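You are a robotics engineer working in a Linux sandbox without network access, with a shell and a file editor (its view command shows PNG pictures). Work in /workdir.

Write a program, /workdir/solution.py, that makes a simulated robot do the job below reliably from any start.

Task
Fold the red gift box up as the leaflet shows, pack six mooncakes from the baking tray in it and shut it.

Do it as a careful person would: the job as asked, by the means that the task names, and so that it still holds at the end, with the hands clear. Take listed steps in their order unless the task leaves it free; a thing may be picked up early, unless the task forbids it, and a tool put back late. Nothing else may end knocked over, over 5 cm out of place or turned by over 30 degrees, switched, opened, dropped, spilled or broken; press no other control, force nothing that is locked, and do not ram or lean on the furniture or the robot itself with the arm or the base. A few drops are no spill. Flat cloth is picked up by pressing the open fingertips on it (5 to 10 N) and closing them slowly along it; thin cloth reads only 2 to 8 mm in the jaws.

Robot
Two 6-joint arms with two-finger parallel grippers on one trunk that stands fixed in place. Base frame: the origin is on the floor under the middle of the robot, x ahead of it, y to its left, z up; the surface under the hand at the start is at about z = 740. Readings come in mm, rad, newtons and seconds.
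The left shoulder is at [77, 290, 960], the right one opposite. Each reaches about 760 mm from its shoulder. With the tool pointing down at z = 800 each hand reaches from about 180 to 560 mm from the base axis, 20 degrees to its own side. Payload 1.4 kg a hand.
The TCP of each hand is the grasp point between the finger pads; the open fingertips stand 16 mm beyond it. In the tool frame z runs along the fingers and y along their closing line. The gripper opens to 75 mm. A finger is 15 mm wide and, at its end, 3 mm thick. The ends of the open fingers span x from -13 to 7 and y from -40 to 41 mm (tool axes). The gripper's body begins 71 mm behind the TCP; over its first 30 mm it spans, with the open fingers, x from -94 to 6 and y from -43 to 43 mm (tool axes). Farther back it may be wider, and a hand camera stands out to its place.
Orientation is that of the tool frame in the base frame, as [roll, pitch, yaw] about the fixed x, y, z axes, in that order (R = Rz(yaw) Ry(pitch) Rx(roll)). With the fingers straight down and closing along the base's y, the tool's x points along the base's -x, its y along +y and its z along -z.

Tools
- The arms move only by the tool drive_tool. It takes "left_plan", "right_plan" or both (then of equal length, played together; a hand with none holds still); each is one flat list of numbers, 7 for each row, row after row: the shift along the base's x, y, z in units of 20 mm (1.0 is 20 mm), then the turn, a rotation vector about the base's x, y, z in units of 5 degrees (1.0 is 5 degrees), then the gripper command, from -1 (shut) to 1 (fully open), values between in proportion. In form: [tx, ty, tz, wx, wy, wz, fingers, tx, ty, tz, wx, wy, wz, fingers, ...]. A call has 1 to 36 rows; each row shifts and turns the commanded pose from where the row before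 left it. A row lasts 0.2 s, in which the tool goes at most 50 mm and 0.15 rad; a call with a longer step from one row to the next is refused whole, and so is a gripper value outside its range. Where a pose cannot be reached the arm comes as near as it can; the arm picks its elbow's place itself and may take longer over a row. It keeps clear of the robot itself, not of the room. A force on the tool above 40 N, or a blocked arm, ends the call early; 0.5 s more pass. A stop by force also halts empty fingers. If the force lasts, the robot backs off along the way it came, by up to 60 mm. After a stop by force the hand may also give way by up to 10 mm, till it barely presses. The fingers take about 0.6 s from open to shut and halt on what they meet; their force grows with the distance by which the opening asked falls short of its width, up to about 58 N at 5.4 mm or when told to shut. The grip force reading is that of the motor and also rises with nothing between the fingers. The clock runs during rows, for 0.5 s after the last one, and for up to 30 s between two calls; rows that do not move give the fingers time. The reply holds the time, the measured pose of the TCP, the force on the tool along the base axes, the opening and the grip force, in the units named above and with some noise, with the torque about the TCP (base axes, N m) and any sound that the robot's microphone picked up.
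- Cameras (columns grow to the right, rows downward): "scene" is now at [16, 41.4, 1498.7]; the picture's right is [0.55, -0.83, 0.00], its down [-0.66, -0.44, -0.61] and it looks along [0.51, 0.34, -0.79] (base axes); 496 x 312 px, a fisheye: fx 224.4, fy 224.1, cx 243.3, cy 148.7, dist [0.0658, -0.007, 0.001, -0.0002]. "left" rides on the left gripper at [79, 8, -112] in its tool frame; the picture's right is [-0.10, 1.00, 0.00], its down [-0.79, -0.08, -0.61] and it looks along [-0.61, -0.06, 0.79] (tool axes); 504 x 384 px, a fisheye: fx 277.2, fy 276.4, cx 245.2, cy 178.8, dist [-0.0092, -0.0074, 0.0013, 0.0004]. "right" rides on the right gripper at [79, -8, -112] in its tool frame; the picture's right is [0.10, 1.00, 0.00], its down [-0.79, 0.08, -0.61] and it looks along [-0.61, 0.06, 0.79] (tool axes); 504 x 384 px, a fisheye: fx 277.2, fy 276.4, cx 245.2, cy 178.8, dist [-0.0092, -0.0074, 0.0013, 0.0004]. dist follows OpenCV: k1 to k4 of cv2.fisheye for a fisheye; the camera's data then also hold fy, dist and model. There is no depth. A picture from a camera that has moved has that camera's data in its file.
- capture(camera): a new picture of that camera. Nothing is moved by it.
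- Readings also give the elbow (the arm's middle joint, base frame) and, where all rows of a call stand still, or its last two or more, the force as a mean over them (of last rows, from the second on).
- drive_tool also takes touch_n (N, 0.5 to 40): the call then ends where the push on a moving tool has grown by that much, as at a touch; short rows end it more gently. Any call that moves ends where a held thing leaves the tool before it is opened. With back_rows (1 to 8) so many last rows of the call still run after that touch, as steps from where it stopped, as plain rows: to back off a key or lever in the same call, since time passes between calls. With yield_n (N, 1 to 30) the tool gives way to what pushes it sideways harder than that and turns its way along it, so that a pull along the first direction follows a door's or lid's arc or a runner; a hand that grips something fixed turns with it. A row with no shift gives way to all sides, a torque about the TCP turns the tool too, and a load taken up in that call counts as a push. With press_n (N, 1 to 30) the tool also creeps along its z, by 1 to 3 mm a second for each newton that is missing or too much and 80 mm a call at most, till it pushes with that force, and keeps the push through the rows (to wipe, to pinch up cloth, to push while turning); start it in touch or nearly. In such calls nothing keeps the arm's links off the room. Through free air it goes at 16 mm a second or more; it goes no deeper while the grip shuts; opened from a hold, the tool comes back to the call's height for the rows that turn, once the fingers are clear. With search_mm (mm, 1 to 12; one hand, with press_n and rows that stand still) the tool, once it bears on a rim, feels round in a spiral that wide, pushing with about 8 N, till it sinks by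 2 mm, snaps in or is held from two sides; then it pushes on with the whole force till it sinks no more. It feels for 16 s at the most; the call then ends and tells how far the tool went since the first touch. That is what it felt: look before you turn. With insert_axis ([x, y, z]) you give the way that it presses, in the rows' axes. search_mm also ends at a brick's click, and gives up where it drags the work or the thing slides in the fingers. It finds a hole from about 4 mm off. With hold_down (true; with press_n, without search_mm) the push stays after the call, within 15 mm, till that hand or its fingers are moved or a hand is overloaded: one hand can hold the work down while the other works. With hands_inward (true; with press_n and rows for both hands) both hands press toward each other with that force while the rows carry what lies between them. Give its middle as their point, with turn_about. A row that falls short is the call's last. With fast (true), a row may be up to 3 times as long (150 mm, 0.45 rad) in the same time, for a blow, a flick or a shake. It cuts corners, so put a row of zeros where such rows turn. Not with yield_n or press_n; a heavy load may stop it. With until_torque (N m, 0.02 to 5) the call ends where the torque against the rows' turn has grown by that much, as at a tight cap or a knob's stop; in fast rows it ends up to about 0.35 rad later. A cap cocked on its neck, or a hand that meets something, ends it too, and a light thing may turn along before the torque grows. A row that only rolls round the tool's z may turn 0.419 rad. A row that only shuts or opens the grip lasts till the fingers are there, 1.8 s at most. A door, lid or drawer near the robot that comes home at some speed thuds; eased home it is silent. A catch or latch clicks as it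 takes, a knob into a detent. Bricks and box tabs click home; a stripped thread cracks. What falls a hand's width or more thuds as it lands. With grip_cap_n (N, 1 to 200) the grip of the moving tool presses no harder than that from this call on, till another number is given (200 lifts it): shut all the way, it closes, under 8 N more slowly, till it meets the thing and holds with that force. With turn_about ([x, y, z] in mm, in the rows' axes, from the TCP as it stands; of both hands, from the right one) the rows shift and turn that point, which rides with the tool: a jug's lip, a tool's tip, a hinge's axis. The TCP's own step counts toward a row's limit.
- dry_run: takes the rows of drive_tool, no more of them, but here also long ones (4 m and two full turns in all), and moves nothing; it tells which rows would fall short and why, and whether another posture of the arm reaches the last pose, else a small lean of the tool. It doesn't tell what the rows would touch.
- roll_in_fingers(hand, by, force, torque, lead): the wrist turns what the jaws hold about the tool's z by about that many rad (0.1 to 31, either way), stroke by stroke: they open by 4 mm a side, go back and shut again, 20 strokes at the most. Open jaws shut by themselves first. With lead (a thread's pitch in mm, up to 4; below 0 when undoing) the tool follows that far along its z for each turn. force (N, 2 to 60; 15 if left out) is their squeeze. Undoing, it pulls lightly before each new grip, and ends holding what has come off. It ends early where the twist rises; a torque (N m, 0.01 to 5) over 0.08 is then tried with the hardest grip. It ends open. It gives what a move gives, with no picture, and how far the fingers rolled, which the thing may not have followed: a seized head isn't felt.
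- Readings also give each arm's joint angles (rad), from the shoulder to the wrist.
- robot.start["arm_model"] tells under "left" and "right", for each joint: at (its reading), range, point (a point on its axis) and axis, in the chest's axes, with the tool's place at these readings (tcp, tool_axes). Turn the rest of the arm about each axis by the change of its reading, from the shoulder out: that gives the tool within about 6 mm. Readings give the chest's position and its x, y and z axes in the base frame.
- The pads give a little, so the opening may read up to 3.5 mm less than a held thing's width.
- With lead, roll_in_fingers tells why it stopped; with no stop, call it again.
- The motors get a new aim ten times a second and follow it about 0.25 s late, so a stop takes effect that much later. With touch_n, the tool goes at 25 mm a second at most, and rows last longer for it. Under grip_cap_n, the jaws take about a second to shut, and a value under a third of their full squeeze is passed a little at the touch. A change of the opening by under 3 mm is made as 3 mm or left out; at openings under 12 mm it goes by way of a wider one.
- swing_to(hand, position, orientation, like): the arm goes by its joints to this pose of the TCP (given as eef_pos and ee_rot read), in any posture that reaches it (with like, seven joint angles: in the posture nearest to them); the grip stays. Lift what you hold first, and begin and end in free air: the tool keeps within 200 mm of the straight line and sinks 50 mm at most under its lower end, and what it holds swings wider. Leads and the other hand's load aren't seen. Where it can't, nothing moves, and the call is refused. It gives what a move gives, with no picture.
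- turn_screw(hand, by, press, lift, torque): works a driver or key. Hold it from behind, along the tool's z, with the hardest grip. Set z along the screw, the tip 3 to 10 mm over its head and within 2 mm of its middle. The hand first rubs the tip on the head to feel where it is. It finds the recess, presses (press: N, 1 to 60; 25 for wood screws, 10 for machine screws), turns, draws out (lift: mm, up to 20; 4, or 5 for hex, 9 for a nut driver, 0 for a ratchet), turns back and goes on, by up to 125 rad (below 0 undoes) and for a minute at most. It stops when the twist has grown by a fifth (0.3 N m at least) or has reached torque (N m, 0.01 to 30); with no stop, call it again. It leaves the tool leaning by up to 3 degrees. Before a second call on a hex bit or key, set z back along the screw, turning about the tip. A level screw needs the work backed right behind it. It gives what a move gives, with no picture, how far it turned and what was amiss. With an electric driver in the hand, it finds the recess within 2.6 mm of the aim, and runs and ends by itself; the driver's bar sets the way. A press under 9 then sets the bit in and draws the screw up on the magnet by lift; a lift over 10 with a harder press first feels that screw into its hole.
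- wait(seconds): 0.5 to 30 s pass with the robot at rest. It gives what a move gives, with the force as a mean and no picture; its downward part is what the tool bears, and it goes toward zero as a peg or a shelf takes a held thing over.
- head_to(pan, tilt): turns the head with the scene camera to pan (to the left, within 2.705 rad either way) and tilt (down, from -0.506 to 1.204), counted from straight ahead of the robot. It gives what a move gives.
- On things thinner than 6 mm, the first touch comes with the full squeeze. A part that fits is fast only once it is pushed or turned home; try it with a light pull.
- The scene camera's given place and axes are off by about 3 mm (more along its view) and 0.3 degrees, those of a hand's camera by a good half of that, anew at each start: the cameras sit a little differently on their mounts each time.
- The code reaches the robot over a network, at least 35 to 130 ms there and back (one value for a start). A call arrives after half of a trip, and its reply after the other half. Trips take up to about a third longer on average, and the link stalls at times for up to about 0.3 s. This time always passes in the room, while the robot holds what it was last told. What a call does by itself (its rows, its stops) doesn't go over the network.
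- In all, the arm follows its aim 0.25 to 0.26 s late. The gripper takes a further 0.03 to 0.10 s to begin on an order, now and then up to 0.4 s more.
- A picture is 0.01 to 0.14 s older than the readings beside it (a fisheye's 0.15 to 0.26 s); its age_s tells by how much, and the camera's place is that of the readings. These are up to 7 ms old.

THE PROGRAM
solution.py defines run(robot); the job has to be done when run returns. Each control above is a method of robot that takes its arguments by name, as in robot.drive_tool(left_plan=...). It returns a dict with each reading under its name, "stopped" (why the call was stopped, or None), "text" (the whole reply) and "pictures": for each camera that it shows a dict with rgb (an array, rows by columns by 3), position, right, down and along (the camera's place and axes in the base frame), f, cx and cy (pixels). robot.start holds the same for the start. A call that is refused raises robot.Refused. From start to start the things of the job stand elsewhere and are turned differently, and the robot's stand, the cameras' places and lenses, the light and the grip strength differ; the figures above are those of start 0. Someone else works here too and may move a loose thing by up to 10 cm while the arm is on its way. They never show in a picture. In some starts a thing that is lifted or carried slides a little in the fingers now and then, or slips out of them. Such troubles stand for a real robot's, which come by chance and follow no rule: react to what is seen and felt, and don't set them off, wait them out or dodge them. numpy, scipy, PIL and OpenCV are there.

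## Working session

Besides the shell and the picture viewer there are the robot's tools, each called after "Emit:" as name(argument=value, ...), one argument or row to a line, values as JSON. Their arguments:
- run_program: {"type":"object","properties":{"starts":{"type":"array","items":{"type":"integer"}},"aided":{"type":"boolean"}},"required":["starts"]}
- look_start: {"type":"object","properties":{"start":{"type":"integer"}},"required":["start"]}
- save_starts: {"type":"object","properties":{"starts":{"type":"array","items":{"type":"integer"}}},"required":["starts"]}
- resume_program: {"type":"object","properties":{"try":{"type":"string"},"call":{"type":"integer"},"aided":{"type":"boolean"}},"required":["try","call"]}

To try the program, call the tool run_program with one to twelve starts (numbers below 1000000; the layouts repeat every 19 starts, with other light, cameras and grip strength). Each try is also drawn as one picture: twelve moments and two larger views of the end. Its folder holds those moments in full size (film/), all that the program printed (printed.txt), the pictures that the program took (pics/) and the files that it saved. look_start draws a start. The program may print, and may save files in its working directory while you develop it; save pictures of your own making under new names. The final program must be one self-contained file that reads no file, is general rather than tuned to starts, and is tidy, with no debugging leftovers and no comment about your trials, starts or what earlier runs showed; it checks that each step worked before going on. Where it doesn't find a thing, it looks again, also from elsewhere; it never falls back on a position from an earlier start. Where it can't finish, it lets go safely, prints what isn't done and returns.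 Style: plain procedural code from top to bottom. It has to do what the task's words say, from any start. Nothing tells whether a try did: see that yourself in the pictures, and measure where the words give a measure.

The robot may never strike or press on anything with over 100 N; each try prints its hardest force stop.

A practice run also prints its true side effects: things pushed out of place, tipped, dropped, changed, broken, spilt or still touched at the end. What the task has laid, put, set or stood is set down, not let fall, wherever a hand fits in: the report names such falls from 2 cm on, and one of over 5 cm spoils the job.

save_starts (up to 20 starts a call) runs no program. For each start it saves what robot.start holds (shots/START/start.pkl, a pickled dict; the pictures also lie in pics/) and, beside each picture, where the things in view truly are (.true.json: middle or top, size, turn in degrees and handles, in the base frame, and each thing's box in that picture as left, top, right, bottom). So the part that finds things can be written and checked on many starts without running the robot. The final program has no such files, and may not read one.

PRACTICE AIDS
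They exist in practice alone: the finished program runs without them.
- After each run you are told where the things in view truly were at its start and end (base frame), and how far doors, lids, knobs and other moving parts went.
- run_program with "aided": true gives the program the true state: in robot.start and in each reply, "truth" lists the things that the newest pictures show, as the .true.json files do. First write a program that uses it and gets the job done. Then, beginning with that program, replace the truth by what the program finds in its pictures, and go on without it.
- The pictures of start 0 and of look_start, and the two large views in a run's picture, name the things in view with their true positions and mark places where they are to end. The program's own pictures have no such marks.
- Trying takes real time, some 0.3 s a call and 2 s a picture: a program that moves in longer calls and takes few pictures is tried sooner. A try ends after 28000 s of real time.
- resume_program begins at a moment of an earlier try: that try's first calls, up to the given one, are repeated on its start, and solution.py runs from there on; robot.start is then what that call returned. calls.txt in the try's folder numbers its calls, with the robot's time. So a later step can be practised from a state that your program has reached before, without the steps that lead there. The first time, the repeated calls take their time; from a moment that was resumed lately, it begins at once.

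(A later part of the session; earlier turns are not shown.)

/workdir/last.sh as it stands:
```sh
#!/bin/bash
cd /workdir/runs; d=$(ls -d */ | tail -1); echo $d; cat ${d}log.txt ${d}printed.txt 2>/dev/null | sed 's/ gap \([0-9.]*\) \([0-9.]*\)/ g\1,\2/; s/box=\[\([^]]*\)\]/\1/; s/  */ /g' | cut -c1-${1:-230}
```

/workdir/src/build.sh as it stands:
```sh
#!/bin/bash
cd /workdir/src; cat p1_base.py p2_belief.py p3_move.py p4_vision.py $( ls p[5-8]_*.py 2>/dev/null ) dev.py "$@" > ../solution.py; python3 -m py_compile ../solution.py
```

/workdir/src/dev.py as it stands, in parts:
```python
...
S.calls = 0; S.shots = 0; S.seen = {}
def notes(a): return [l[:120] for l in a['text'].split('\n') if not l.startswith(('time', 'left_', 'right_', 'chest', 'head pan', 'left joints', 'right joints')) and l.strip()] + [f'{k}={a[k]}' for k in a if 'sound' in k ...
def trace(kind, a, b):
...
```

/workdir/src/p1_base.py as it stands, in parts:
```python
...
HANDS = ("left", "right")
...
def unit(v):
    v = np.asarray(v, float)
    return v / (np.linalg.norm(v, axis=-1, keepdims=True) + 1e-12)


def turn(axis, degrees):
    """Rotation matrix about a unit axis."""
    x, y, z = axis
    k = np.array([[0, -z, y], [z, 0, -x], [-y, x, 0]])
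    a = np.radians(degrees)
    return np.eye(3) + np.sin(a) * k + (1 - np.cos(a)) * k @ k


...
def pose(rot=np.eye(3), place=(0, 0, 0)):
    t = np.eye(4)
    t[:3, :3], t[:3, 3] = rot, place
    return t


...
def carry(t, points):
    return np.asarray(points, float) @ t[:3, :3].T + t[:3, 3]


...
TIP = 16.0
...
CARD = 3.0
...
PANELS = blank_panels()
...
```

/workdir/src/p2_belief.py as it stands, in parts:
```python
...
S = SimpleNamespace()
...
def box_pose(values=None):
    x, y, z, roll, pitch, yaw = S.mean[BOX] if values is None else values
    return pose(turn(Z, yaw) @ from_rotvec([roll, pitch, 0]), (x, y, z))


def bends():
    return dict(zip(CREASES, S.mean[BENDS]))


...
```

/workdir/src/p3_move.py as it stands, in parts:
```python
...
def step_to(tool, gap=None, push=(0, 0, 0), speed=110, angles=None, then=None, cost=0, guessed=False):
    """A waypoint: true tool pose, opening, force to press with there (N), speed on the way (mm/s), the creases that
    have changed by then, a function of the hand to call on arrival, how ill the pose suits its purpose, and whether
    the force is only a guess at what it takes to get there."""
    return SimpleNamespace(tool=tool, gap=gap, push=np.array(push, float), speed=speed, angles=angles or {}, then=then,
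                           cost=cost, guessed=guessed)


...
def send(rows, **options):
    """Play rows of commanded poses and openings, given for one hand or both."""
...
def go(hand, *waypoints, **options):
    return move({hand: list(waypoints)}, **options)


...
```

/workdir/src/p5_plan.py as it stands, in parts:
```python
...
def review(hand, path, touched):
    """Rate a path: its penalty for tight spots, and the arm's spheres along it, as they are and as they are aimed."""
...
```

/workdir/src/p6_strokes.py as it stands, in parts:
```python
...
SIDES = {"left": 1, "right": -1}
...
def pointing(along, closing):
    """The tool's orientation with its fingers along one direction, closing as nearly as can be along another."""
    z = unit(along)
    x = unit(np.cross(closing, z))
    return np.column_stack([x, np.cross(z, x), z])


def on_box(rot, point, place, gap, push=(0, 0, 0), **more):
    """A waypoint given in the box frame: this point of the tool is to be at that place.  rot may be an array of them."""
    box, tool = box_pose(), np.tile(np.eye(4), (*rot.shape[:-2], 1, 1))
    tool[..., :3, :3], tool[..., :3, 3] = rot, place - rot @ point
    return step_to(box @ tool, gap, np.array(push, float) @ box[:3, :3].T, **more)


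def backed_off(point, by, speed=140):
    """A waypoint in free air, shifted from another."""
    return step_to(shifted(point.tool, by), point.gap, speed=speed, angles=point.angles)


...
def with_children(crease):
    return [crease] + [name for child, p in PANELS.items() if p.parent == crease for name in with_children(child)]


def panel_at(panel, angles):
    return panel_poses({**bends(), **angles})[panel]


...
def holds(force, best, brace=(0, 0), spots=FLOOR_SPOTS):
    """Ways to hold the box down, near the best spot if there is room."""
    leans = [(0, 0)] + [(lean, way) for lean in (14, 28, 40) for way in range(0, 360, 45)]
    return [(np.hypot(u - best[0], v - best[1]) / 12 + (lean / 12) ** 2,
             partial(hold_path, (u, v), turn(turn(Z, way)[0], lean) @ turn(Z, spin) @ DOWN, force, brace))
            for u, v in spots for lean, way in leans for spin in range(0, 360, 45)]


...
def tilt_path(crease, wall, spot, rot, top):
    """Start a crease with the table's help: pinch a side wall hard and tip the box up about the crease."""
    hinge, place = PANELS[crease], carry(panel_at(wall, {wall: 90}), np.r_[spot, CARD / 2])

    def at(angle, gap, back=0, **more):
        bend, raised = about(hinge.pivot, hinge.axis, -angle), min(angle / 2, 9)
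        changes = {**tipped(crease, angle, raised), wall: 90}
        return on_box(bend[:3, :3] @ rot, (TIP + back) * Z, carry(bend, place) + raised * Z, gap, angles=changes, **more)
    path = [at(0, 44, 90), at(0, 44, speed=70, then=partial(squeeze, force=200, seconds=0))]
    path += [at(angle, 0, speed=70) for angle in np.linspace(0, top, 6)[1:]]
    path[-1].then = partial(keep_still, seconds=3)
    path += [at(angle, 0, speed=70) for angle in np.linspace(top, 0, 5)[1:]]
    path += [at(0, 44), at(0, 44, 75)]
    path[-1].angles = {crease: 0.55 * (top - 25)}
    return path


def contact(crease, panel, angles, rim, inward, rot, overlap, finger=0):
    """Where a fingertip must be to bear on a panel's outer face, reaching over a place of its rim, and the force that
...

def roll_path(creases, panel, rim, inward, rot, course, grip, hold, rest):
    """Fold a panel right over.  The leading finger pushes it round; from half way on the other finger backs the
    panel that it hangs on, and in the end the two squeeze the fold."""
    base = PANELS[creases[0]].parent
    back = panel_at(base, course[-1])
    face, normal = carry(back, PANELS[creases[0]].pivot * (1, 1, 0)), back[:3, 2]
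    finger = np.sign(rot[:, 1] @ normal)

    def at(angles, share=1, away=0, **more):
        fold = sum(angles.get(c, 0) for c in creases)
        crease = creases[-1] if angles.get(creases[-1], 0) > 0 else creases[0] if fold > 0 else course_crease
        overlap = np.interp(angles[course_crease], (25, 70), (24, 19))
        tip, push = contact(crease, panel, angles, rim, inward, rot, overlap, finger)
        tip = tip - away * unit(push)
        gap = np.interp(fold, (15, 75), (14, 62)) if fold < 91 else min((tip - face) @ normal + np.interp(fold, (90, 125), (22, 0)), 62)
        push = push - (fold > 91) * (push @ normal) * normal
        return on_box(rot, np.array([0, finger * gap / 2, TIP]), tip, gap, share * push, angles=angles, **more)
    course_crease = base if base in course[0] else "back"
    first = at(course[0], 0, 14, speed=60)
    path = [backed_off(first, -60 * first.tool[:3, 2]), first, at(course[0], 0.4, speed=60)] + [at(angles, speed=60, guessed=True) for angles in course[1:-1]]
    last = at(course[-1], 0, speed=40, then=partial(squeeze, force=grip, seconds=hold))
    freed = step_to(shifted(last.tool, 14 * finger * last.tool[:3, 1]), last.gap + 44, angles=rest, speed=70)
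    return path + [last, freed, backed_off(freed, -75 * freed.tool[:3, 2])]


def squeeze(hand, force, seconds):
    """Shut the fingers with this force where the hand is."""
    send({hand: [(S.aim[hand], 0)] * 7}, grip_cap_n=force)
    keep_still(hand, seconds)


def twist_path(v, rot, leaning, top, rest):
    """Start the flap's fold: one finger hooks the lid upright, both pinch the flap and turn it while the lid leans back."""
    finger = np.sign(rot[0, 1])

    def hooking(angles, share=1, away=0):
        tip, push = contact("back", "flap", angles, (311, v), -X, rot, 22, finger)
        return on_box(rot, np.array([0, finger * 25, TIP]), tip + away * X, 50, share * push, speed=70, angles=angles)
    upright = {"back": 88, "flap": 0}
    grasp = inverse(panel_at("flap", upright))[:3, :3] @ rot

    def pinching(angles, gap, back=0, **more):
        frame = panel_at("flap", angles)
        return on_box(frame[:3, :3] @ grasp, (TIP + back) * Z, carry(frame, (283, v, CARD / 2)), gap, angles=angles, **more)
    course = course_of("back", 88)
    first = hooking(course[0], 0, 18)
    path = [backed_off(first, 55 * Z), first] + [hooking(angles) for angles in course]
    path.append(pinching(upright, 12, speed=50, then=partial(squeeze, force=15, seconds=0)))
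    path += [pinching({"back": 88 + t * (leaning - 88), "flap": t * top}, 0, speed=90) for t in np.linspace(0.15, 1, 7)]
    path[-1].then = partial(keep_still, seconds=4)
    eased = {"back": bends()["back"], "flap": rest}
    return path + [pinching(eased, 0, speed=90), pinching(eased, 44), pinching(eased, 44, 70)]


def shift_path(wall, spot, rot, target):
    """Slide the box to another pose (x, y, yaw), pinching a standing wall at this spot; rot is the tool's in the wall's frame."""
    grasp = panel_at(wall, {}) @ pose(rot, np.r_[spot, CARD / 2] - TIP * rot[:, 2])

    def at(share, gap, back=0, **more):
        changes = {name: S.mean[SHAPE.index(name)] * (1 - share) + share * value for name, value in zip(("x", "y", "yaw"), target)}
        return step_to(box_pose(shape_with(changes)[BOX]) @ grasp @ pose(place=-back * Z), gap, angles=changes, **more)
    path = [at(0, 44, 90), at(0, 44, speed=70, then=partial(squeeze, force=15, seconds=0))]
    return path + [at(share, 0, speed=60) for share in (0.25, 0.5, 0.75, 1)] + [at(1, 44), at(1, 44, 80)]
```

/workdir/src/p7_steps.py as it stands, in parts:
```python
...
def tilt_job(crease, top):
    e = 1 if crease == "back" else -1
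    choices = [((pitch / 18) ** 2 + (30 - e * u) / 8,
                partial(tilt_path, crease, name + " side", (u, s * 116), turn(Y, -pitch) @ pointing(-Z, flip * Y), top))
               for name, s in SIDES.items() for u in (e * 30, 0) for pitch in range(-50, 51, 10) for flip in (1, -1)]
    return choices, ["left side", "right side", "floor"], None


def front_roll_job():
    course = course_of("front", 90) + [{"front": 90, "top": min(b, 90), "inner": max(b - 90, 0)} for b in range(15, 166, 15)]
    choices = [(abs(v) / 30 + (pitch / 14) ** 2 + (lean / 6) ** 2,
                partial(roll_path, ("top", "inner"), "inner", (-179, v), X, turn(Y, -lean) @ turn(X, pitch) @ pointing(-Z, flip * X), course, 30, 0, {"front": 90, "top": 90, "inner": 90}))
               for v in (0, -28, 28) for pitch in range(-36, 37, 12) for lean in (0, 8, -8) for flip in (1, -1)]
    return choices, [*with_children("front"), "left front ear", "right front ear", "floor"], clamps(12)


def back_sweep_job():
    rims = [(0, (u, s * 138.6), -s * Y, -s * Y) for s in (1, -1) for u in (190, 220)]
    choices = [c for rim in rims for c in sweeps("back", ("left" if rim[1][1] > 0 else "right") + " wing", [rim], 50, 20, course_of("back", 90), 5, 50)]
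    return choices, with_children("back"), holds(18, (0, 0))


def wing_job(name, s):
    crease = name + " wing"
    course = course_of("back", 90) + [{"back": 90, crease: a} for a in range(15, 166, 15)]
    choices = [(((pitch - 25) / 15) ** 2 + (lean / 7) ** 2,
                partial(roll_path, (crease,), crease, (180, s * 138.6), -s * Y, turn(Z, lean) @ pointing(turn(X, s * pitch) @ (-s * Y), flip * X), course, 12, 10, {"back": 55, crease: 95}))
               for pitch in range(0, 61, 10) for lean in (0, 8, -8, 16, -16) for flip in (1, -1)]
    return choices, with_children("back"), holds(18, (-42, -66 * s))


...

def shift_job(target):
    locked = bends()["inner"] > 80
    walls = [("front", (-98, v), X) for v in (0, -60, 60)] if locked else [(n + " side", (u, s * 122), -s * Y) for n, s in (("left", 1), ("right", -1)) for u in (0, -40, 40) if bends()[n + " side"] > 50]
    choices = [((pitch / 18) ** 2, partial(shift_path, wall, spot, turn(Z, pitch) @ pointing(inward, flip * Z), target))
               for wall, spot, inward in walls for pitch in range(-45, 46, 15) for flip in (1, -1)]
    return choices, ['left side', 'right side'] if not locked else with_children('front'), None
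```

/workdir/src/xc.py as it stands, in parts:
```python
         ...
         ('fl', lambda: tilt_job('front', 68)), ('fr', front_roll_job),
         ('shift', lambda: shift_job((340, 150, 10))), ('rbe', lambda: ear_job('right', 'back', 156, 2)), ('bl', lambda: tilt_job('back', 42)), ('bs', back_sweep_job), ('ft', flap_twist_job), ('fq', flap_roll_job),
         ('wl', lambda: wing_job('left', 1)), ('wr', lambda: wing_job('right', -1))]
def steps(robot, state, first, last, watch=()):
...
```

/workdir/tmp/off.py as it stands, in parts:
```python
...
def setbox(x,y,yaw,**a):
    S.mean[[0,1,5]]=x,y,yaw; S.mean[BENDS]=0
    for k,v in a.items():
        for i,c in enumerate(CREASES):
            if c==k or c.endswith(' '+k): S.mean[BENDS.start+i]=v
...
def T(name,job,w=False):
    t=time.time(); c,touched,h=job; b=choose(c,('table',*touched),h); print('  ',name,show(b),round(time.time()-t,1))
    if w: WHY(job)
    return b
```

```bash
cd /workdir/src; python3 - <<'EOF'
s=open('p6_strokes.py').read()
a=s.index("def roll_path("); b=s.index("def squeeze(")
new='''def roll_path(creases, panel, rim, inward, rot, course):
    """Fold a panel over with the leading finger.  The other finger comes to stand just behind the panel it hangs on."""
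    base = PANELS[creases[0]].parent
    back = panel_at(base, course[-1])
    face, normal = carry(back, PANELS[creases[0]].pivot * (1, 1, 0)), back[:3, 2]
    finger, standing = np.sign(rot[:, 1] @ normal), next(iter(course[0]))

    def at(angles, share=1, away=0, **more):
        fold = sum(angles.get(c, 0) for c in creases)
        crease = creases[-1] if angles.get(creases[-1], 0) > 0 else creases[0] if fold > 0 else standing
        tip, push = contact(crease, panel, angles, rim, inward, rot, np.interp(angles[standing], (25, 70), (24, 19)), finger)
        tip = tip - away * unit(push)
        gap = np.interp(fold, (15, 75), (14, 62)) if fold < 91 else min((tip - face) @ normal + np.interp(fold, (90, 120), (22, 10)), 62)
        push = push - (fold > 91) * (push @ normal) * normal
        return on_box(rot, np.array([0, finger * gap / 2, TIP]), tip, gap, share * push, angles=angles, **more)
    first = at(course[0], 0, 14, speed=60)
    return [backed_off(first, -60 * first.tool[:3, 2]), first, at(course[0], 0.4, speed=60)] + [at(angles, speed=60, guessed=True) for angles in course[1:]]


def lock_path(v, rot, course):
    """Roll the front wall over the ears, squeeze its inner wall upright and press the top so that the tabs click."""
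    locked = {"front": 90, "top": 90, "inner": 90}

    def at(u, z, gap, down=0, angles=locked, **more):
        return on_box(rot, TIP * Z, np.array([u, v, z]), gap, -down * Z, angles=angles, **more)
    path = roll_path(("top", "inner"), "inner", (-179, v), X, rot, course)
    path[-1].then = partial(set_opening, gap=27)
    path += [at(-66.5, z, 27, 6, {**locked, "inner": 60}, speed=40) for z in (30, 12)]
    path[-1].then = partial(squeeze, force=200, seconds=0)
    path += [at(-73, 12, 0, speed=40, then=partial(set_opening, gap=30)), at(-73, 68, 30, then=partial(set_opening, gap=0))]
    return path + [at(-73, 54, 0, speed=30), at(-73, 54, 0, 20, speed=50, then=partial(keep_still, seconds=0.5)), at(-73, 54, 0), at(-73, 85, 0)]


def set_opening(hand, gap):
    send({hand: [(S.aim[hand], gap)] * 3})


'''
s=s[:a]+new+s[b:]
open('p6_strokes.py','w').write(s)
s=open('p7_steps.py').read()
s=s.replace('for b in range(15, 166, 15)]\n    choices = [(abs(v) / 30','for b in range(15, 121, 15)]\n    choices = [(abs(v) / 30')
s=s.replace('''partial(roll_path, ("top", "inner"), "inner", (-179, v), X, turn(Y, -lean) @ turn(X, pitch) @ pointing(-Z, flip * X), course, 30, 0, {"front": 90, "top": 90, "inner": 90}))''','''partial(lock_path, v, turn(Y, -lean) @ turn(X, pitch) @ pointing(-Z, flip * X), course))''')
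open('p7_steps.py','w').write(s)
s=open('dev.py').read()
s=s.replace(" + [f'{k}={a[k]}' for k in a if 'sound' in k or 'heard' in k]","")
open('dev.py','w').write(s)
EOF
cat > x9.py <<'EOF'
@guarded
def run(robot):
    steps(robot, '057_start2/state_fl', 'fr', 'bs')
EOF
./build.sh xc.py x9.py; cd ../runs; ls -d */ | tail -25 | while read d; do echo $d $(stat -c %y $d/calls.txt | cut -c12-19) $(tail -1 $d/calls.txt); done
```

```text
038_start2/ 00:00:00 59 136.5 s drive_tool
039_start2/ 00:00:00 79 209.6 s capture
040_start2/ 00:00:00 103 196.2 s dry_run
041_start2/ 00:00:00 325 254.3 s dry_run
042_start2/ 00:00:00 113 315.0 s capture
043_start2/ 00:00:00 150 402.8 s capture
044_start2/ 00:00:00 165 412.6 s capture
045_start2/ 00:00:00 146 392.0 s capture
046_start2/ 00:00:00 147 391.6 s capture
047_start2/ 00:00:00 173 485.2 s capture
048_start2/ 00:00:00 191 491.5 s capture
049_start2/ 00:00:00 180 447.3 s capture
050_start2/ 00:00:00 34 70.4 s capture
051_start2/ 00:00:00 83 161.7 s capture
052_start2/ 00:00:00 49 79.2 s capture
053_start2/ 00:00:00 40 62.7 s capture
054_start2/ 00:00:00 114 287.0 s capture
055_start2/ 00:00:00 123 302.4 s capture
056_start2/ 00:00:00 162 415.0 s capture
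057_start2/ 00:00:00 162 407.0 s capture
058_start2/ 00:00:00 162 408.1 s capture
059_start2/ 00:00:00 157 386.4 s capture
060_start2/ 00:00:00 154 388.1 s capture
061_start2/ 00:00:00 162 397.3 s capture
062_start2/ 00:00:00 166 403.0 s capture
```

Emit:
resume_program(
  try="057_start2",
  call=130,
  aided=true,
)

```text
start 2: the program ran to its end; ended at 535 s after 99 calls; force stops 0; side effects: none; picture: runs/063_start2/film.png
truly, at the start (base frame, mm): red gift box middle [438.0, 181.0, 741.0], turned -72.0 degrees; mooncake middle [402.0, -154.0, 756.0], turned 135.0 degrees; red gift box inside top [439.0, 182.0, 743.0], turned -72.0 degrees; mooncake middle [322.0, -145.0, 756.0], turned 101.0 degrees; mooncake middle [410.0, -74.0, 756.0], turned 118.0 degrees; mooncake middle [330.0, -66.0, 756.0], turned 84.0 degrees; mooncake middle [489.0, -82.0, 756.0], turned 152.0 degrees; mooncake middle [481.0, -162.0, 756.0], turned 169.0 degrees; baking tray middle [406.0, -114.0, 746.0], turned -96.0 degrees; red gift box inner wall middle [289.0, 133.0, 741.0], turned to -0.0 degrees (shut 90.0, open 0.0); red gift box wall top middle [315.0, 142.0, 741.0], turned to -0.0 degrees (shut 90.0, open 0.0); red gift box front wall middle [341.0, 150.0, 741.0], turned to -0.0 degrees (shut 90.0, open 0.0); red gift box right front ear middle [379.0, 30.0, 741.0], turned to -0.0 degrees (shut 90.0, open 0.0); red gift box left front ear middle [302.0, 270.0, 741.0], turned to -0.0 degrees (shut 90.0, open 0.0); red gift box right side middle [476.0, 61.0, 741.0], turned to 0.0 degrees (shut 90.0, open 0.0); yellow t-shirt middle [616.0, -312.0, 752.0], its own corners (two of the hem, then the upper outer ends) [[491.0, -241.0, 742.0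], [504.0, -238.0, 752.0], [592.0, -322.0, 756.0], [597.0, -338.0, 745.0]], the middle of its top edge [518.0, -383.0, 749.0], 25% lying open
truly, at the end (base frame, mm): red gift box middle [348.0, 147.0, 741.0], turned -80.0 degrees; mooncake middle [402.0, -154.0, 756.0], turned 135.0 degrees; red gift box inside top [350.0, 147.0, 743.0], turned -80.0 degrees; mooncake middle [322.0, -145.0, 756.0], turned 101.0 degrees; mooncake middle [410.0, -74.0, 756.0], turned 118.0 degrees; mooncake middle [330.0, -66.0, 756.0], turned 84.0 degrees; mooncake middle [489.0, -82.0, 756.0], turned 152.0 degrees; mooncake middle [481.0, -162.0, 756.0], turned 169.0 degrees; red gift box left side middle [330.0, 249.0, 766.0], turned to 85.4 degrees (shut 90.0, open 0.0); red gift box left back ear middle [407.0, 234.0, 768.0], turned to 88.7 degrees (shut 90.0, open 0.0); red gift box inner wall middle [261.0, 131.0, 798.0], turned to 43.3 degrees (shut 90.0, open 0.0); baking tray middle [406.0, -114.0, 746.0], turned -96.0 degrees; red gift box wall top middle [241.0, 128.0, 781.0], turned to 54.1 degrees (shut 90.0, open 0.0); red gift box left lid wing middle [525.0, 295.0, 751.0], turned to -1.1 degrees (shut 90.0, open 0.0); red gift box front wall middle [256.0, 130.0, 760.0], turned to 47.9 degrees (shut 90.0, open 0.0); red gift box back wall middle [448.0, 164.0, 744.0], turned to 6.1 degrees (shut 90.0, open 0.0)
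truly, parts that move: red gift box inner wall turns from 90 (shut) to 0 (open) degrees: -0 at the start, -0 to 90.1 on the way, 43.3 at the end; red gift box wall top turns from 90 (shut) to 0 (open) degrees: -0 at the start, -0 to 98.1 on the way, 54.1 at the end; red gift box front wall turns from 90 (shut) to 0 (open) degrees: -0 at the start, -0 to 91.1 on the way, 47.9 at the end; red gift box right front ear turns from 90 (shut) to 0 (open) degrees: -0 at the start, -0 to 98.8 on the way, 89.7 at the end; red gift box left front ear turns from 90 (shut) to 0 (open) degrees: -0 at the start, -0 to 105.2 on the way, 89.4 at the end; red gift box right side turns from 90 (shut) to 0 (open) degrees: 0 at the start, 0 to 91.9 on the way, 75.4 at the end; red gift box left side turns from 90 (shut) to 0 (open) degrees: 73.3 at the start, 73.3 to 91.4 on the way, 85.4 at the end; red gift box left back ear turns from 90 (shut) to 0 (open) degrees: 88.7 at the start, 88.7 to 88.7 on the way, 88.7 at the end
```

```bash
/workdir/last.sh 200 | cut -c1-190
```

```text
063_start2/
===== fr
PLAN 14 lock r z[-0. 0.4 -0.9]x[ 0. -0.9 -0.4] hold ('left side', (-15, 118)) z[ 0. 0. -1.]x[-1. 0. 0.]
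#131 t=354 l tip [-14.4 102.4 103.1] e [0.6 2.4 0.1] [] F [-0.4 0.5 1. ] g49.6,0.0 | 436 179 742 17 0 ls=73 
#132 look left n=130 ok=0.70 chi=7 box [432.2 185.1 17. ] | 436 179 742 17 0 ls=73
#133 t=357 l tip [-13.9 100.9 18.2] e [ 1.1 -0.6 0.2] [] F [0.9 0.6 0.6] g49.6,0.1 | 436 179 742 17 0 ls=73 
#134 t=359 l tip [-14.1 100.5 17.9] e [ 0.9 -1. -0.1] [] F [ 1. -0.4 3.2] g2.1,59.9 | 435 176 742 16 0 ls=91 
#135 t=361 l tip [-13.6 101. 17.8] e [ 1.4 -0.5 -0.2] [90] F [ 5. -0.4 11.9] g2.1,60.4 | 435 176 742 16 0 ls=91 
#136 t=365 r tip [-193.4 -40.2 81. ] e [-1.3 1.8 -0.2] [] F [-2.6 -1.7 -0.1] g14.1,0.1 | 435 176 742 16 0 ls=91 
#137 look right n=94 ok=0.95 chi=1 box [432.3 184.2 16.6] | 435 176 742 16 0 ls=91
#139 t=368 r tip [-154.8 -13.2 59.7] e [7.2 5.1 7.3] [46] F [-1.6 0. 1.7] g13.9,0.1 | 436 176 741 16 0 ls=91 top=3 front=49 
 gain 0.72 [2.5 0.7 0.5]
#140 t=370 r tip [-136.6 -13.8 71.9] e [3.3 5.3 1.8] [60] F [-4.5 -1.5 0.2] g13.9,0.1 | 436 176 741 16 0 ls=91 inner=4 top=5 front=59 
 gain 0.6 [1.6 0.5 0.2]
#141 t=371 r tip [-117.2 -14.8 81.4] e [-1. 4.8 0.1] [75] F [-9.2 -4.7 -0.8] g13.9,0.1 | 436 176 741 16 0 ls=91 inner=5 top=6 front=70 
 gain 0.64 [1.3 0.4 0.1]
#142 t=372 r tip [-87.7 -18.5 87.6] e [2.6 9.5 2.5] [90] F [-5.1 -0.7 -0.4] g13.9,0.0 | 436 176 741 16 0 ls=91 inner=5 top=6 front=86 
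 gain 0.55 [ 1.6 0.5 -0. ]
#143 t=373 r tip [-76.4 -20. 86.9] e [1.8 8. 2.1] [90, 15, 0] F [-10.1 -2.8 -1. ] g13.7,0.0 | 436 176 741 16 0 ls=91 inner=7 top=9 front=91 
 gain 0.53 [ 3.2 1. -0.9]
#144 t=374 r tip [-77.5 -20.7 86.2] e [-1.8 7.3 3.8] [90, 30, 0] F [-8. -1.9 2.2] g25.4,0.0 | 437 177 741 17 0 ls=91 inner=10 top=13 front=91 rfe=93 
 gain 0.6 [ 2.8 0.8 -1.7]
#145 t=376 r tip [-79.6 -21.1 84.8] e [-5.7 6.9 7.1] [90, 45, 0] F [-6.8 -1.3 3.9] g38.0,0.1 | 437 177 741 17 0 ls=91 inner=13 top=16 lfe=101 front=91 rfe=96 
 gain 0.81 [ 2.6 0.8 -2.7]
#146 t=377 r tip [-74. -21.6 75.6] e [-0.4 6.4 4.5] [90, 60, 0] F [-4.1 0.9 4.9] g50.0,0.1 | 438 177 741 17 0 ls=91 inner=13 top=39 lfe=105 front=91 rfe=98 
 gain 0.95 [ 2.5 0.7 -4.5]
#147 t=379 r tip [-71.6 -21.8 59. ] e [ 3.6 6.2 -4.1] [90, 75, 0] F [1.1 2.9 5.9] g61.7,0.2 | 438 177 741 17 0 ls=91 top=65 inner=18 front=91 lfe=105 rfe=99 rs=85 
 gain 0.79 [ 1.5 0.4 -5.8]
#148 t=380 r tip [-71.6 -21.2 59.2] e [1.4 6.8 5.1] [90, 90, 0] F [-5.9 -2. 5.2] g61.7,0.0 | 438 177 741 17 0 ls=91 top=66 inner=18 front=91 lfe=104 rfe=99 rs=85 
 gain 0.92 [-0. 0. -5.]
#149 t=380 r tip [-66.7 -21.7 47.4] e [1.3 6.3 0.8] [90, 90, 15] F [-7.9 -1.9 6.7] g51.7,0.1 | 438 177 741 17 0 ls=91 top=88 inner=17 front=91 rfe=98 lfe=98 rs=90 
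 gain 0.94 [-0. 0. -7.]
#150 t=382 r tip [-63.6 -21.1 43.8] e [2.5 6.9 4.5] [90, 90, 30] F [-4.8 -1.5 6.6] g43.9,0.0 | 438 177 741 17 0 ls=91 top=94 inner=16 front=91 rfe=94 lfe=97 rs=90 
#151 t=383 r tip [-61.6 -20.9 43.9] e [4.6 7.1 4.6] [90, 90, 30] F [-2.2 0.7 7.9] g27.9,6.0 | 438 177 741 17 0 ls=91 top=97 inner=19 front=89 rs=90 
 gain 1.05 [-0. 0. -6.4]
#152 t=385 r tip [-61.8 -19.4 28.8] e [ 4.7 8.6 16.8] [90, 90, 60] F [-0.8 0.1 9.4] g27.3,2.9 | 438 177 741 17 0 ls=91 top=98 inner=46 front=90 lfe=92 rs=90 
#153 t=387 r tip [-65.1 -20.7 24.2] e [ 1.4 7.3 12.2] [90, 90, 60] F [-2.4 0.3 13.2] g18.1,60.0 | 438 177 741 17 0 ls=91 inner=75 top=87 front=90 lfe=92 rs=90 
#154 t=388 r tip [-66.5 -21.6 23.3] e [ 6.5 6.4 11.3] [90, 90, 90] F [1.9 1.9 4. ] g15.1,59.8 | 438 177 741 17 0 ls=91 inner=90 top=77 front=90 lfe=92 rs=88 
#155 t=390 r tip [-63.1 -20.3 23.4] e [ 9.9 7.7 11.4] [90, 90, 90] F [3.1 1.2 1.8] g30.0,0.8 | 438 177 741 17 0 ls=91 inner=72 top=77 front=88 lfe=90 rs=88 
#156 t=391 r tip [-74.7 -27.5 62.3] e [-1.7 0.5 -5.7] [90, 90, 90] F [-0.7 -0.6 -0. ] g30.0,0.1 | 438 177 741 17 0 ls=91 inner=48 top=60 front=60 rfe=88 lfe=90 rs=84 
#157 t=392 r tip [-73.9 -27. 65.4] e [-0.9 1. -2.6] [90, 90, 90] F [ 3.3 2.7 -0.2] g0.0,46.0 | 438 177 741 17 0 ls=91 inner=45 top=57 lfe=90 front=51 rfe=88 rs=84 
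#158 t=394 r tip [-73.4 -27.9 54.5] e [-0.4 0.1 0.5] [90, 90, 90] F [ 1.9 1.6 22. ] g0.0,46.4 | 438 177 742 17 0 ls=91 inner=54 top=67 front=48 lfe=89 rs=90 
wait 438 177 742 17 0 ls=91 inner=54 top=67 front=48 lfe=89 rs=90
#160 t=397 r tip [-75.7 -28.2 76.2] e [-2.7 -0.2 -8.8] [90, 90, 90] F [-1. -0.6 -2.4] g0.0,45.9 | 438 177 741 17 0 ls=91 inner=44 top=54 lfe=89 front=48 rs=84 
#161 t=401 l tip [-16.2 100.5 101.9] e [-0.7 -0.3 -1.1] [] F [ 0. 0.7 -2.3] g50.0,0.1 | 437 177 742 17 0 inner=44 top=54 front=48 ls=86 lfe=89 rs=84 
 cheat inner 90 43.5
 cheat top 90 54.3
 cheat front 90 48.0
 cheat left side 91 85.5
 cheat left front ear 95 89.4
#162 look right n=127 ok=1.00 chi=2 box [432.7 184. 17.3] | 437 177 742 17 0 inner=44 top=54 front=48
#163 t=406 r tip [-277.6 -440.1 243.3] e [-1.1 1.7 -0.7] [] F [ 3.6 -0.5 1.3] g75.0,0.1 | 437 177 742 17 0 
#164 t=408 l tip [-76.7 257.5 244.4] e [ 1.9 -3.7 0.4] [] F [ 0.1 -0.7 -1.1] g75.0,0.0 | 437 177 742 17 0 
#165 look scene n=324 ok=0.99 chi=2 box [433. 183.4 17.1] | 437 177 742 17 0
STATE fr after call 165
===== shift
PLAN 0 shift l (0, 122) z[-0. -0. -1.]x[-1. 0. -0.]
#166 t=411 l tip [ 1.6 104.9 112.8] e [ 1.6 -0.1 0.8] [] F [-2.6 1.2 -0.6] g44.1,0.0 | 437 177 742 17 0 
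#167 look left n=160 ok=0.72 chi=5 box [433.2 183. 17.1] | 437 177 742 17 0
#169 t=413 l tip [ 1.1 100.7 23.1] e [ 1.1 -1.5 1.1] [] F [0.1 1.4 1.3] g44.1,0.1 | 437 177 742 17 0 
#170 t=418 l tip [ 0.5 100.2 21.7] e [ 0.5 -2. -0.3] [] F [-0.2 -0.4 2.5] g2.5,19.2 | 438 174 741 17 0 ls=88 
#171 t=422 l tip [-85.3 99.1 102.3] e [ 0.5 -0.9 0.3] [] F [-1.3 -0.8 -3.5] g44.1,0.1 | 351 146 742 10 0 
#172 look left n=164 ok=0.95 chi=4 box [346.9 149.8 11.1] | 351 146 742 10 0
#173 t=425 l tip [-15.8 265.7 245.7] e [-0.2 -2.6 1.7] [] F [-0.9 -1. -1.4] g75.0,0.0 | 351 146 742 10 0 
#174 look scene n=314 ok=0.95 chi=4 box [346.3 150.6 10.8] | 351 146 742 10 0
STATE shift after call 174
===== rbe
PLAN 15 sweep r (123, -143) z[ 0.2 0.3 -0.9]x[-0.8 0.6 0.1] hold ((0, 66),) z[ 0. -0.2 -1. ]x[-1. -0. -0.]
#175 t=436 l tip [ 1.1 66. 101.4] e [ 1.1 -0. 1.4] [] F [0.3 1.3 1.1] g0.0,45.7 | 351 146 742 10 0 
#176 look left n=113 ok=0.93 chi=5 box [346.3 150.6 10.7] | 351 146 742 10 0
#177 t=440 l tip [ 0.4 65.6 3.7] e [ 0.4 -0.4 0.7] [] F [ 0.5 -0.6 16.3] g0.0,46.1 | 351 146 741 10 0 
#178 t=443 r tip [ 122.9 -119.2 96.2] e [-0.2 1.9 3.3] [] F [-4.5 -1.8 0.3] g0.0,42.4 | 351 146 741 10 0 rbe=-2 
#179 look right n=107 ok=0.90 chi=2 box [345.1 153.3 10.3] | 351 146 741 10 0 rbe=-2
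#181 t=446 r tip [119.9 -94.6 15.7] e [-3.2 1.7 1. ] [16] F [-8. -3.9 0.7] g0.0,42.7 | 351 146 741 10 0 rbe=21 
 gain 0.74 [-0.4 0.9 0.1]
#182 t=447 r tip [120.2 -82. 17. ] e [0.6 1.6 0.9] [31] F [-5.4 -3.5 1. ] g0.0,42.1 | 351 146 741 10 0 rbe=34 
 gain 0.62 [-0.5 0.6 0.1]
#183 t=449 r tip [107.5 -72.9 6.7] e [ -5.2 -1. -10.7] [47] F [ 3.8 1.5 -0.8] g0.0,41.9 | 351 146 741 10 0 rbe=53 rs=81 
 gain 0.44 [-0.5 0.3 0. ]
#184 t=450 r tip [105.7 -69.1 9.4] e [ 2.4 -6.3 -9.1] [62] F [ 9.9 2.1 -3.2] g0.0,42.7 | 351 146 741 10 0 rbe=56 rs=82 
 gain 0.59 [-0.4 0.1 0. ]
#185 t=451 r tip [ 93.4 -56.5 23.3] e [ 2.7 -0.4 4.1] [78] F [-5. -3.5 1. ] g0.0,42.3 | 351 146 741 10 0 rbe=77 
 gain 0.8 [-0.6 0. 0. ]
#186 t=452 r tip [ 80. -42. 15.6] e [-1.5 -1.6 -5.6] [94] F [ 6. 1.8 -0.5] g0.0,42.6 | 351 146 741 10 0 rbe=100 rs=92 
 gain 0.63 [-0.8 -0.2 -0. ]
#187 t=453 r tip [ 65.2 -47.3 22.9] e [-0.5 -0.9 1.8] [109] F [-4.5 -2.9 0.1] g0.0,42.1 | 351 146 741 10 0 rbe=108 
 gain 0.58 [-0.6 -0.3 -0.1]
#188 t=454 r tip [ 53.7 -55.9 23.9] e [ 1.3 -0.4 4.3] [125] F [ 0. -0.3 1.5] g0.0,42.7 | 351 146 741 10 0 rbe=121 
 gain 0.68 [-0.4 -0.4 -0.1]
#189 t=456 r tip [ 36.4 -69.9 10.6] e [-3. -3.7 -7.5] [140] F [ 3.8 1.9 -1. ] g0.0,42.4 | 351 146 741 10 0 rbe=143 rs=77 
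 gain 0.44 [-0.3 -0.6 -0.1]
#190 t=457 r tip [ 30.5 -75.8 15.1] e [ 0.5 2.3 -1.6] [156] F [ 3.8 3. -1.4] g0.0,42.4 | 351 146 741 10 0 rbe=149 rs=73 
 gain 0.56 [-0.1 -0.4 -0. ]
#191 t=458 r tip [ 26.4 -80. 10. ] e [-3.6 -2. -6.7] [156] F [ 4.5 3.9 -1.2] g0.0,42.9 | 351 146 741 10 0 rbe=155 rs=73 
wait 351 146 741 10 0 rbe=155 rs=73
 gain 0.4 [-0.1 -0.6 -0.1]
#193 t=464 r tip [106.2 -48.5 93.9] e [-0.6 2.1 -2.9] [89] F [-0.5 -0.4 -0.7] g0.0,42.0 | 351 146 741 10 0 rbe=89 
#194 t=467 l tip [ 1.4 61.2 100.9] e [ 1.2 -1.9 0.9] [] F [ 0.3 0.7 -1.2] g0.0,46.2 | 351 145 742 10 0 rbe=89 rs=75 
 cheat right side 84 75.4
#195 look right n=133 ok=0.97 chi=2 box [343.9 152.1 10.4] rbe=92 | 351 145 742 10 0 rbe=89
#196 t=471 r tip [-130.1 -455.1 243.3] e [-2. 1.4 -0.7] [] F [ 0.2 0.6 -0.7] g75.0,0.0 | 351 145 742 10 0 
#197 t=473 l tip [-14.9 262.2 245.3] e [ 1.5 -3. 1.3] [] F [ 2.1 0.1 -0.1] g75.0,0.1 | 351 145 742 10 0 
#198 look scene n=330 ok=0.99 chi=4 box [345.2 150.8 10.4] rbe=93 | 351 145 742 10 0
STATE rbe after call 198
===== bl
PLAN 9 tilt l (30, 116) z[ 0.2 -0. -1. ]x[-1. 0. -0.2]
#199 t=476 l tip [ 1. 101.7 101.8] e [1.7 0.2 1.2] [] F [ 1.3 -1.4 0.1] g44.1,0.0 | 351 145 742 10 0 
#200 look left n=122 ok=0.94 chi=1 box [345.2 150.8 10.4] | 351 145 742 10 0
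#202 t=479 l tip [29.7 99.2 17.7] e [-0.3 -2.3 1.7] [0, 90] F [-2. 0.1 1.2] g44.1,0.0 | 351 145 742 10 0 ls=85 back=0 
#203 t=481 l tip [33.3 98. 18.6] e [ 3.3 -3.5 2.6] [0, 90] F [-1.4 1.3 0.7] g2.1,59.5 | 350 142 742 9 0 ls=90 back=0 
#204 t=484 l tip [57.2 99.1 54.6] e [ 5.6 -2.4 2.2] [42, 90] F [-6.3 0.4 0.4] g2.1,59.5 | 371 147 803 9 41 ls=90 back=29 
wait 371 147 803 9 41 ls=89 back=29
#206 t=492 l tip [ 6.6 102.8 87.7] e [2.2 1.3 1.2] [9] F [ 1.2 0.6 -2.4] g44.1,0.0 | 348 146 741 10 0 back=10 
#207 look left n=107 ok=0.94 chi=0 box [343.6 151.1 10.4] | 348 146 741 10 0 back=10
#208 t=496 l tip [-14.7 263.2 244.7] e [ 1.2 -3. 0.7] [] F [-1.2 -0.7 -1. ] g74.8,0.2 | 348 146 741 10 0 
#209 look scene n=316 ok=0.97 chi=1 box [342.6 150.9 10.4] | 348 146 741 10 0
STATE bl after call 209
===== bs
PLAN 7 sweep l (190, 138.6) z[-0. -0.8 -0.6]x[-1. -0. 0.] hold ((0, 0),) z[ 0.3 0.3 -0.9]x[-0.9 0.1 -0.3]
#210 t=500 r tip [ 5.9 1.1 103.6] e [0.2 1.4 1.6] [] F [-2.9 -3.1 -0.1] g0.0,42.4 | 348 146 741 10 0 
#211 look right n=129 ok=0.96 chi=2 box [342.5 150.9 10.4] | 348 146 741 10 0
#212 t=504 r tip [4.2 1. 6.9] e [-1.5 1.4 2. ] [] F [ 1. 0.2 20.4] g0.0,41.8 | 348 146 741 10 0 
#213 t=506 l tip [192.8 138.4 81.2] e [0.2 0.3 0.2] [] F [-2.5 -0.3 -0.2] g0.0,43.6 | 348 146 741 10 0 
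#214 look left n=84 ok=1.00 chi=0 box [342.1 150.6 10.2] | 348 146 741 10 0
#216 t=510 l tip [179.8 118.2 35.3] e [-3.8 -8.9 9. ] [23] F [ 7. 2.2 -2.7] g0.0,43.2 | 348 146 741 10 0 lw=-1 back=6 
 gain 0.65 [-0.6 -1.2 1.8]
#217 t=511 l tip [168. 120.5 52.4] e [-4.2 -5.6 3.4] [37] F [ 5.4 0.8 -2.2] g0.0,43.2 | 348 146 741 10 0 lw=-1 back=6 
 gain 0.42 [-0.6 -0.7 1. ]
#218 t=512 l tip [150.8 120.2 68.6] e [-4.4 -4. -0.1] [50] F [ 1.2 -0.7 0. ] g0.0,43.4 | 348 146 741 10 0 lw=-1 back=6 
 gain 0.4 [-0.6 -0.4 0.5]
#219 t=513 l tip [130.7 118.1 84.6] e [-3.5 -4.1 0.8] [63] F [ 5.8 1.3 -0.9] g0.0,43.2 | 348 146 741 10 0 back=6 
 gain 0.4 [-0.7 -0.3 0.4]
#220 t=514 l tip [108.1 116.6 94.1] e [-3.1 -3.8 0.7] [77] F [ 4.7 2.1 -0.6] g0.0,43.4 | 348 146 741 10 0 back=6 
 gain 0.4 [-0.7 -0.3 0.2]
#221 t=515 l tip [ 81.9 117.4 115.5] e [-2.4 -1.3 0.6] [90] F [ 3.7 0.1 -1.5] g0.0,44.3 | 348 146 741 10 0 back=6 
 gain 0.4 [-0.8 -0.1 0. ]
#222 t=516 l tip [ 80.6 117.2 114.9] e [-3.8 -1.4 -0. ] [90] F [ 0.5 0.1 -1.2] g0.0,43.2 | 348 146 741 10 0 back=6 
wait 348 146 741 10 0 back=6
 gain 0.4 [-0.8 -0.1 0. ]
#224 t=525 l tip [167.5 129.8 136.6] e [ 1.8 0.2 -0.5] [50] F [ 0.7 0.8 -1.2] g0.0,43.0 | 348 146 741 10 0 back=6 
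#225 t=528 r tip [ 3.8 0.3 95.8] e [-2.3 0.4 -6.2] [] F [ 1.4 2. -2.4] g0.0,42.8 | 348 147 741 10 0 
#226 look left n=105 ok=0.94 chi=34 box [341.6 152.6 10.4] back=5 | 348 147 741 10 0
#227 t=531 l tip [-13. 262.3 245.7] e [ 1. -2. 1.7] [] F [1.9 0.6 0.5] g74.5,0.0 | 348 147 741 10 0 
#228 t=535 r tip [-127.2 -455.6 242.7] e [-0.8 1.7 -1.3] [] F [ 3. -0.8 0.2] g75.0,0.1 | 348 147 741 10 0 lw=-1 back=6 
#229 look scene n=314 ok=0.97 chi=1 box [342.5 151.7 10.4] back=5 | 348 147 741 10 0 lw=-1 back=6
STATE bs after call 229
```

```bash
cd /workdir/src; python3 - <<'EOF'
s=open('p6_strokes.py').read()
s=s.replace('''    path += [at(-66.5, z, 27, 6, {**locked, "inner": 60}, speed=40) for z in (30, 12)]
    path[-1].then = partial(squeeze, force=200, seconds=0)
    path += [at(-73, 12, 0, speed=40, then=partial(set_opening, gap=30)), at(-73, 68, 30, then=partial(set_opening, gap=0))]
''','''    path += [at(-66.5, z, 27, 11, {**locked, "inner": 60}, speed=40) for z in (30, 10)]
    path[-1].then = squeeze_home
    path += [at(-73, 10, 30, speed=40), at(-73, 68, 30, then=partial(set_opening, gap=0))]
''')
s=s.replace('''def set_opening(hand, gap):''','''def squeeze_home(hand):
    """Squeeze the double wall until its two layers meet; between squeezes the fingers slide deeper."""
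    for _ in range(4):
        squeeze(hand, 200, 0)
        gap = S.now[hand + "_finger_gap"]
        if gap < 10.5:
            return set_opening(hand, 20)
        set_opening(hand, gap + 9)
        go(hand, step_to(S.goal[hand].tool, push=S.goal[hand].push - 3 * Z))
    return False


def set_opening(hand, gap):''')
s=s.replace("    send({hand: [(S.aim[hand], gap)] * 3})","    send({hand: [(S.aim[hand], gap)] * 3}, grip_cap_n=200)")
s=s.replace("min(angle / 2, 9)","min(angle / 2, 4)")
s=s.replace("{crease: 0.55 * (top - 25)}","{crease: 0.55 * (top - 20)}")
a=s.index("def twist_path("); b=s.index("def shift_path(")
s=s[:a]+'''def twist_path(panel, spot, rot, course, hold, rest):
    """Pinch a panel at a spot and carry it through a course of angles, then back to where it will rest.
    rot is the tool's orientation as it would be on the flat blank."""
    grasp = pose(rot, np.r_[spot, CARD / 2] - TIP * rot[:, 2])

    def at(angles, gap, back=0, **more):
        return step_to(box_pose() @ panel_at(panel, angles) @ grasp @ pose(place=-back * Z), gap, angles=angles, **more)
    path = [at({}, 50, 70), at({}, 50, speed=70, then=partial(squeeze, force=200, seconds=0))]
    path += [at(angles, 0) for angles in course]
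    path[-1].then = partial(keep_still, seconds=hold)
    eased = [{name: angle + t * (rest[name] - angle) for name, angle in course[-1].items()} for t in np.linspace(0.2, 1, 5)]
    return path + [at(angles, 0) for angles in eased] + [at(rest, 30), at(rest, 30, 60)]


def twists(panel, spots, along, pitches, courses, hold):
    """Ways to pinch and twist a panel: the fingers point along a direction of the blank, turned by one of the pitches."""
    return [(cost + spot_cost + pitch_cost, partial(twist_path, panel, spot, turn(Z, pitch) @ pointing(along, flip * Z), course, hold, rest))
            for cost, course, rest in courses for spot_cost, spot in spots for pitch_cost, pitch in pitches for flip in (1, -1)]


'''+s[b:]
open('p6_strokes.py','w').write(s)
s=open('p7_steps.py').read()
a=s.index("def wing_job("); b=s.index("def shift_job(")
s=s[:a]+'''def twist_courses(crease, top, rest):
    """Courses that fold a crease of the lid while the back wall rises to one angle or another."""
    back, start = bends()["back"], bends()[crease]
    return [(abs(high - 80) / 15, [{"back": back + min(t / early, 1) * (high - back), crease: start + t * (top - start)} for t in np.linspace(0.1, 1, 10)],
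             {"back": max(back, 0.55 * (high - 12)), crease: rest}) for high in (55, 70, 85) for early in (0.3, 1)]


def wing_job(name, top=160):
    s, crease = SIDES[name], name + " wing"
    pitches = [(((p - 35) / 20) ** 2, s * p) for p in range(20, 91, 10)]
    return twists(crease, [(0, (228, s * 121))], -X, pitches, twist_courses(crease, top, 0.57 * top), 4), with_children("back"), holds(18, (-20, 0))


def flap_job(top=110):
    choices = []
    for s in (1, -1):
        pitches = [((p / 30) ** 2, -s * p) for p in range(0, 61, 15)]
        choices += twists("flap", [(0, (291, s * 66))], -s * Y, pitches, twist_courses("flap", top, 0.55 * (top - 12)), 2)
    return choices, with_children("back"), holds(18, (-20, 0))


'''+s[b:]
open('p7_steps.py','w').write(s)
s=open('xc.py').read()
s=s.replace("('bl', lambda: tilt_job('back', 42)), ('bs', back_sweep_job), ('ft', flap_twist_job), ('fq', flap_roll_job),","('bl', lambda: tilt_job('back', 58)), ('bs', back_sweep_job),")
s=s.replace("('wl', lambda: wing_job('left', 1)), ('wr', lambda: wing_job('right', -1))]","('wl', lambda: wing_job('left')), ('wr', lambda: wing_job('right')), ('ft', flap_job)]")
open('xc.py','w').write(s)
EOF
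./build.sh xc.py x9.py; cat > ../tmp/t4.py <<'EOF'
exec(open('/workdir/tmp/off.py').read())
for p in eval(sys.argv[1]):
    print(p)
    base=dict(side=90,ear=90,front=90,top=90,inner=90)
    setbox(*p,**base)
    for top in (75,58,45):
        if T(f'tilt{top}',tilt_job('back',top))[1]: break
    for back in (20,45):
        setbox(*p,**base,back=back); print(' back',back)
        if back==20: T('bs',back_sweep_job())
        T('wl',wing_job('left'),back==45); T('wr',wing_job('right'),back==45)
    setbox(*p,**base,back=45,wing=90); T('flap',flap_job(),True)
EOF
cd ../tmp; OMP_NUM_THREADS=1 python3 t4.py "[(345,150,10),(330,60,0)]" 2>&1 | cut -c1-260
```

```text
(345, 150, 10)
   tilt75 NONE 0.2
   tilt58 NONE 0.2
   tilt45   10 tilt l (30, 116) z[ 0.2 -0.  -1. ]x[-1.   0.  -0.2] 0.2
 back 20
   bs    5 sweep l (190, 138.6) z[ 0.2 -0.7 -0.6]x[-1.  -0.2 -0.1] hold ((0, 0),) z[ 0.2  0.2 -1. ]x[ 0.  -1.  -0.2] 0.5
   wl NONE 0.5
   wr NONE 0.5
 back 45
   wl NONE 0.5
      left [('J4+', 79, -63), ('J3-', 12, -84), ('J6+', 5, -63)]
      right [('J4+', 96, -366)]
   wr NONE 0.5
      left [('J3-', 96, -150)]
      right [('J3-', 82, -85), ('J4+', 14, -90)]
   flap NONE 0.6
      left [('J3-', 78, -93), ('J4+', 42, -68)]
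      right [('J4+', 66, -278), ('J3-', 48, -28), ('J6-', 3, -61), ('J6+', 3, -63)]
(330, 60, 0)
   tilt75 NONE 0.2
   tilt58 NONE 0.2
   tilt45   16 tilt l (30, 116) z[ 0.2  0.  -1. ]x[-1.   0.  -0.2] 0.5
 back 20
   bs    1 sweep l (190, 138.6) z[ 0.  -0.8 -0.6]x[-1.  0.  0.] hold ((0, 0),) z[ 0.2  0.2 -1. ]x[ 0.  -1.  -0.2] 0.2
   wl NONE 0.5
   wr NONE 0.5
 back 45
   wl NONE 0.5
      left [('J4+', 55, -63), ('J3-', 24, -84), ('J6+', 12, -63), ('J6-', 5, -64)]
      right [('J4+', 96, -327)]
   wr NONE 0.5
      left [('J4+', 72, -219), ('J3-', 24, -173)]
      right [('J3-', 46, -71), ('J4+', 45, -60), ('J6+', 5, -60)]
   flap NONE 0.6
      left [('J4+', 84, -65), ('J3-', 36, -87)]
      right [('J4+', 66, -54), ('J3-', 36, -52), ('J6+', 9, -30), ('J5-', 6, -11), ('J6-', 3, -61)]
```

```bash
cd /workdir/tmp; cat > t5.py <<'EOF'
exec(open('/workdir/tmp/off.py').read())
base=dict(side=90,ear=90,front=90,top=90,inner=90)
def best_twist(crease, spots, along, pitches, tops, hands=HANDS):
    out=[]
    b=bends()
    for hand in hands:
      found=None
      for top in tops:
        ok=[]
        for spot,al,sg in spots:
          for p in pitches:
            for flip in (1,-1):
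              for e in ((47,45),(47,20),(25,20),(70,45),(88,50),(88,20)):
                course=[{'back':b['back']+t*(e[0]-b['back']),'lid':b['lid']+t*(e[1]-b['lid']),crease:b[crease]+t*(top-b[crease])} for t in np.linspace(.1,1,8)]
                path=twist_path(crease,spot,turn(Z,sg*p)@pointing(al,flip*Z),course,0,course[-1])[:10]
                r=review(hand,path,('table',*with_children('back')))
                if r: ok.append((round(r.penalty),p,flip,e,spot))
        if ok: found=(top,len(ok),sorted(ok)[:2]); break
      print('   ',crease,hand,found)
for p in eval(sys.argv[1]):
    print(p); S.blocks={}
    setbox(*p,**base,back=47,lid=45)
    for n,s in SIDES.items():
        best_twist(n+' wing',[((215,s*121),-s*Y,-s)],None,range(-10,71,10),(160,140,120,100))
    setbox(*p,**base,back=47,lid=45,wing=90)
    best_twist('flap',[((291,s*66),-s*Y,-s) for s in (1,-1)],None,range(0,91,15),(160,130,110,90))
EOF
OMP_NUM_THREADS=1 python3 t5.py "[(345,150,10),(400,150,0),(380,120,-20),(380,150,35),(400,200,45)]" 2>&1 | cut -c1-260
```

```text
(345, 150, 10)
    left wing left (120, 5, [(11, 50, -1, (47, 20), (215, 121)), (14, 50, -1, (47, 45), (215, 121))])
    left wing right None
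    right wing left None
    right wing right (120, 4, [(1, 30, 1, (47, 45), (215, -121)), (10, 20, 1, (47, 45), (215, -121))])
    flap left (130, 1, [(10, 30, 1, (25, 20), (291, 66))])
    flap right (160, 1, [(16, 15, 1, (25, 20), (291, -66))])
(400, 150, 0)
    left wing left None
    left wing right None
    right wing left None
    right wing right (120, 3, [(4, 30, 1, (47, 45), (215, -121)), (14, 40, 1, (88, 20), (215, -121))])
    flap left None
    flap right (160, 1, [(14, 15, 1, (25, 20), (291, -66))])
(380, 120, -20)
    left wing left None
    left wing right None
    right wing left None
    right wing right (100, 11, [(0, 10, 1, (25, 20), (215, -121)), (0, 10, 1, (47, 20), (215, -121))])
    flap left None
    flap right (130, 3, [(8, 0, 1, (25, 20), (291, -66)), (12, 60, 1, (25, 20), (291, -66))])
(380, 150, 35)
    left wing left (120, 9, [(0, 30, -1, (47, 20), (215, 121)), (1, 30, -1, (25, 20), (215, 121))])
    left wing right None
    right wing left None
    right wing right None
    flap left (110, 6, [(0, 60, -1, (25, 20), (291, 66)), (4, 75, -1, (25, 20), (291, 66))])
    flap right None
(400, 200, 45)
    left wing left (120, 9, [(0, 30, -1, (47, 20), (215, 121)), (1, 30, -1, (25, 20), (215, 121))])
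    left wing right None
    right wing left None
    right wing right None
    flap left (110, 5, [(0, 60, -1, (25, 20), (291, 66)), (3, 75, -1, (25, 20), (291, 66))])
    flap right None
```

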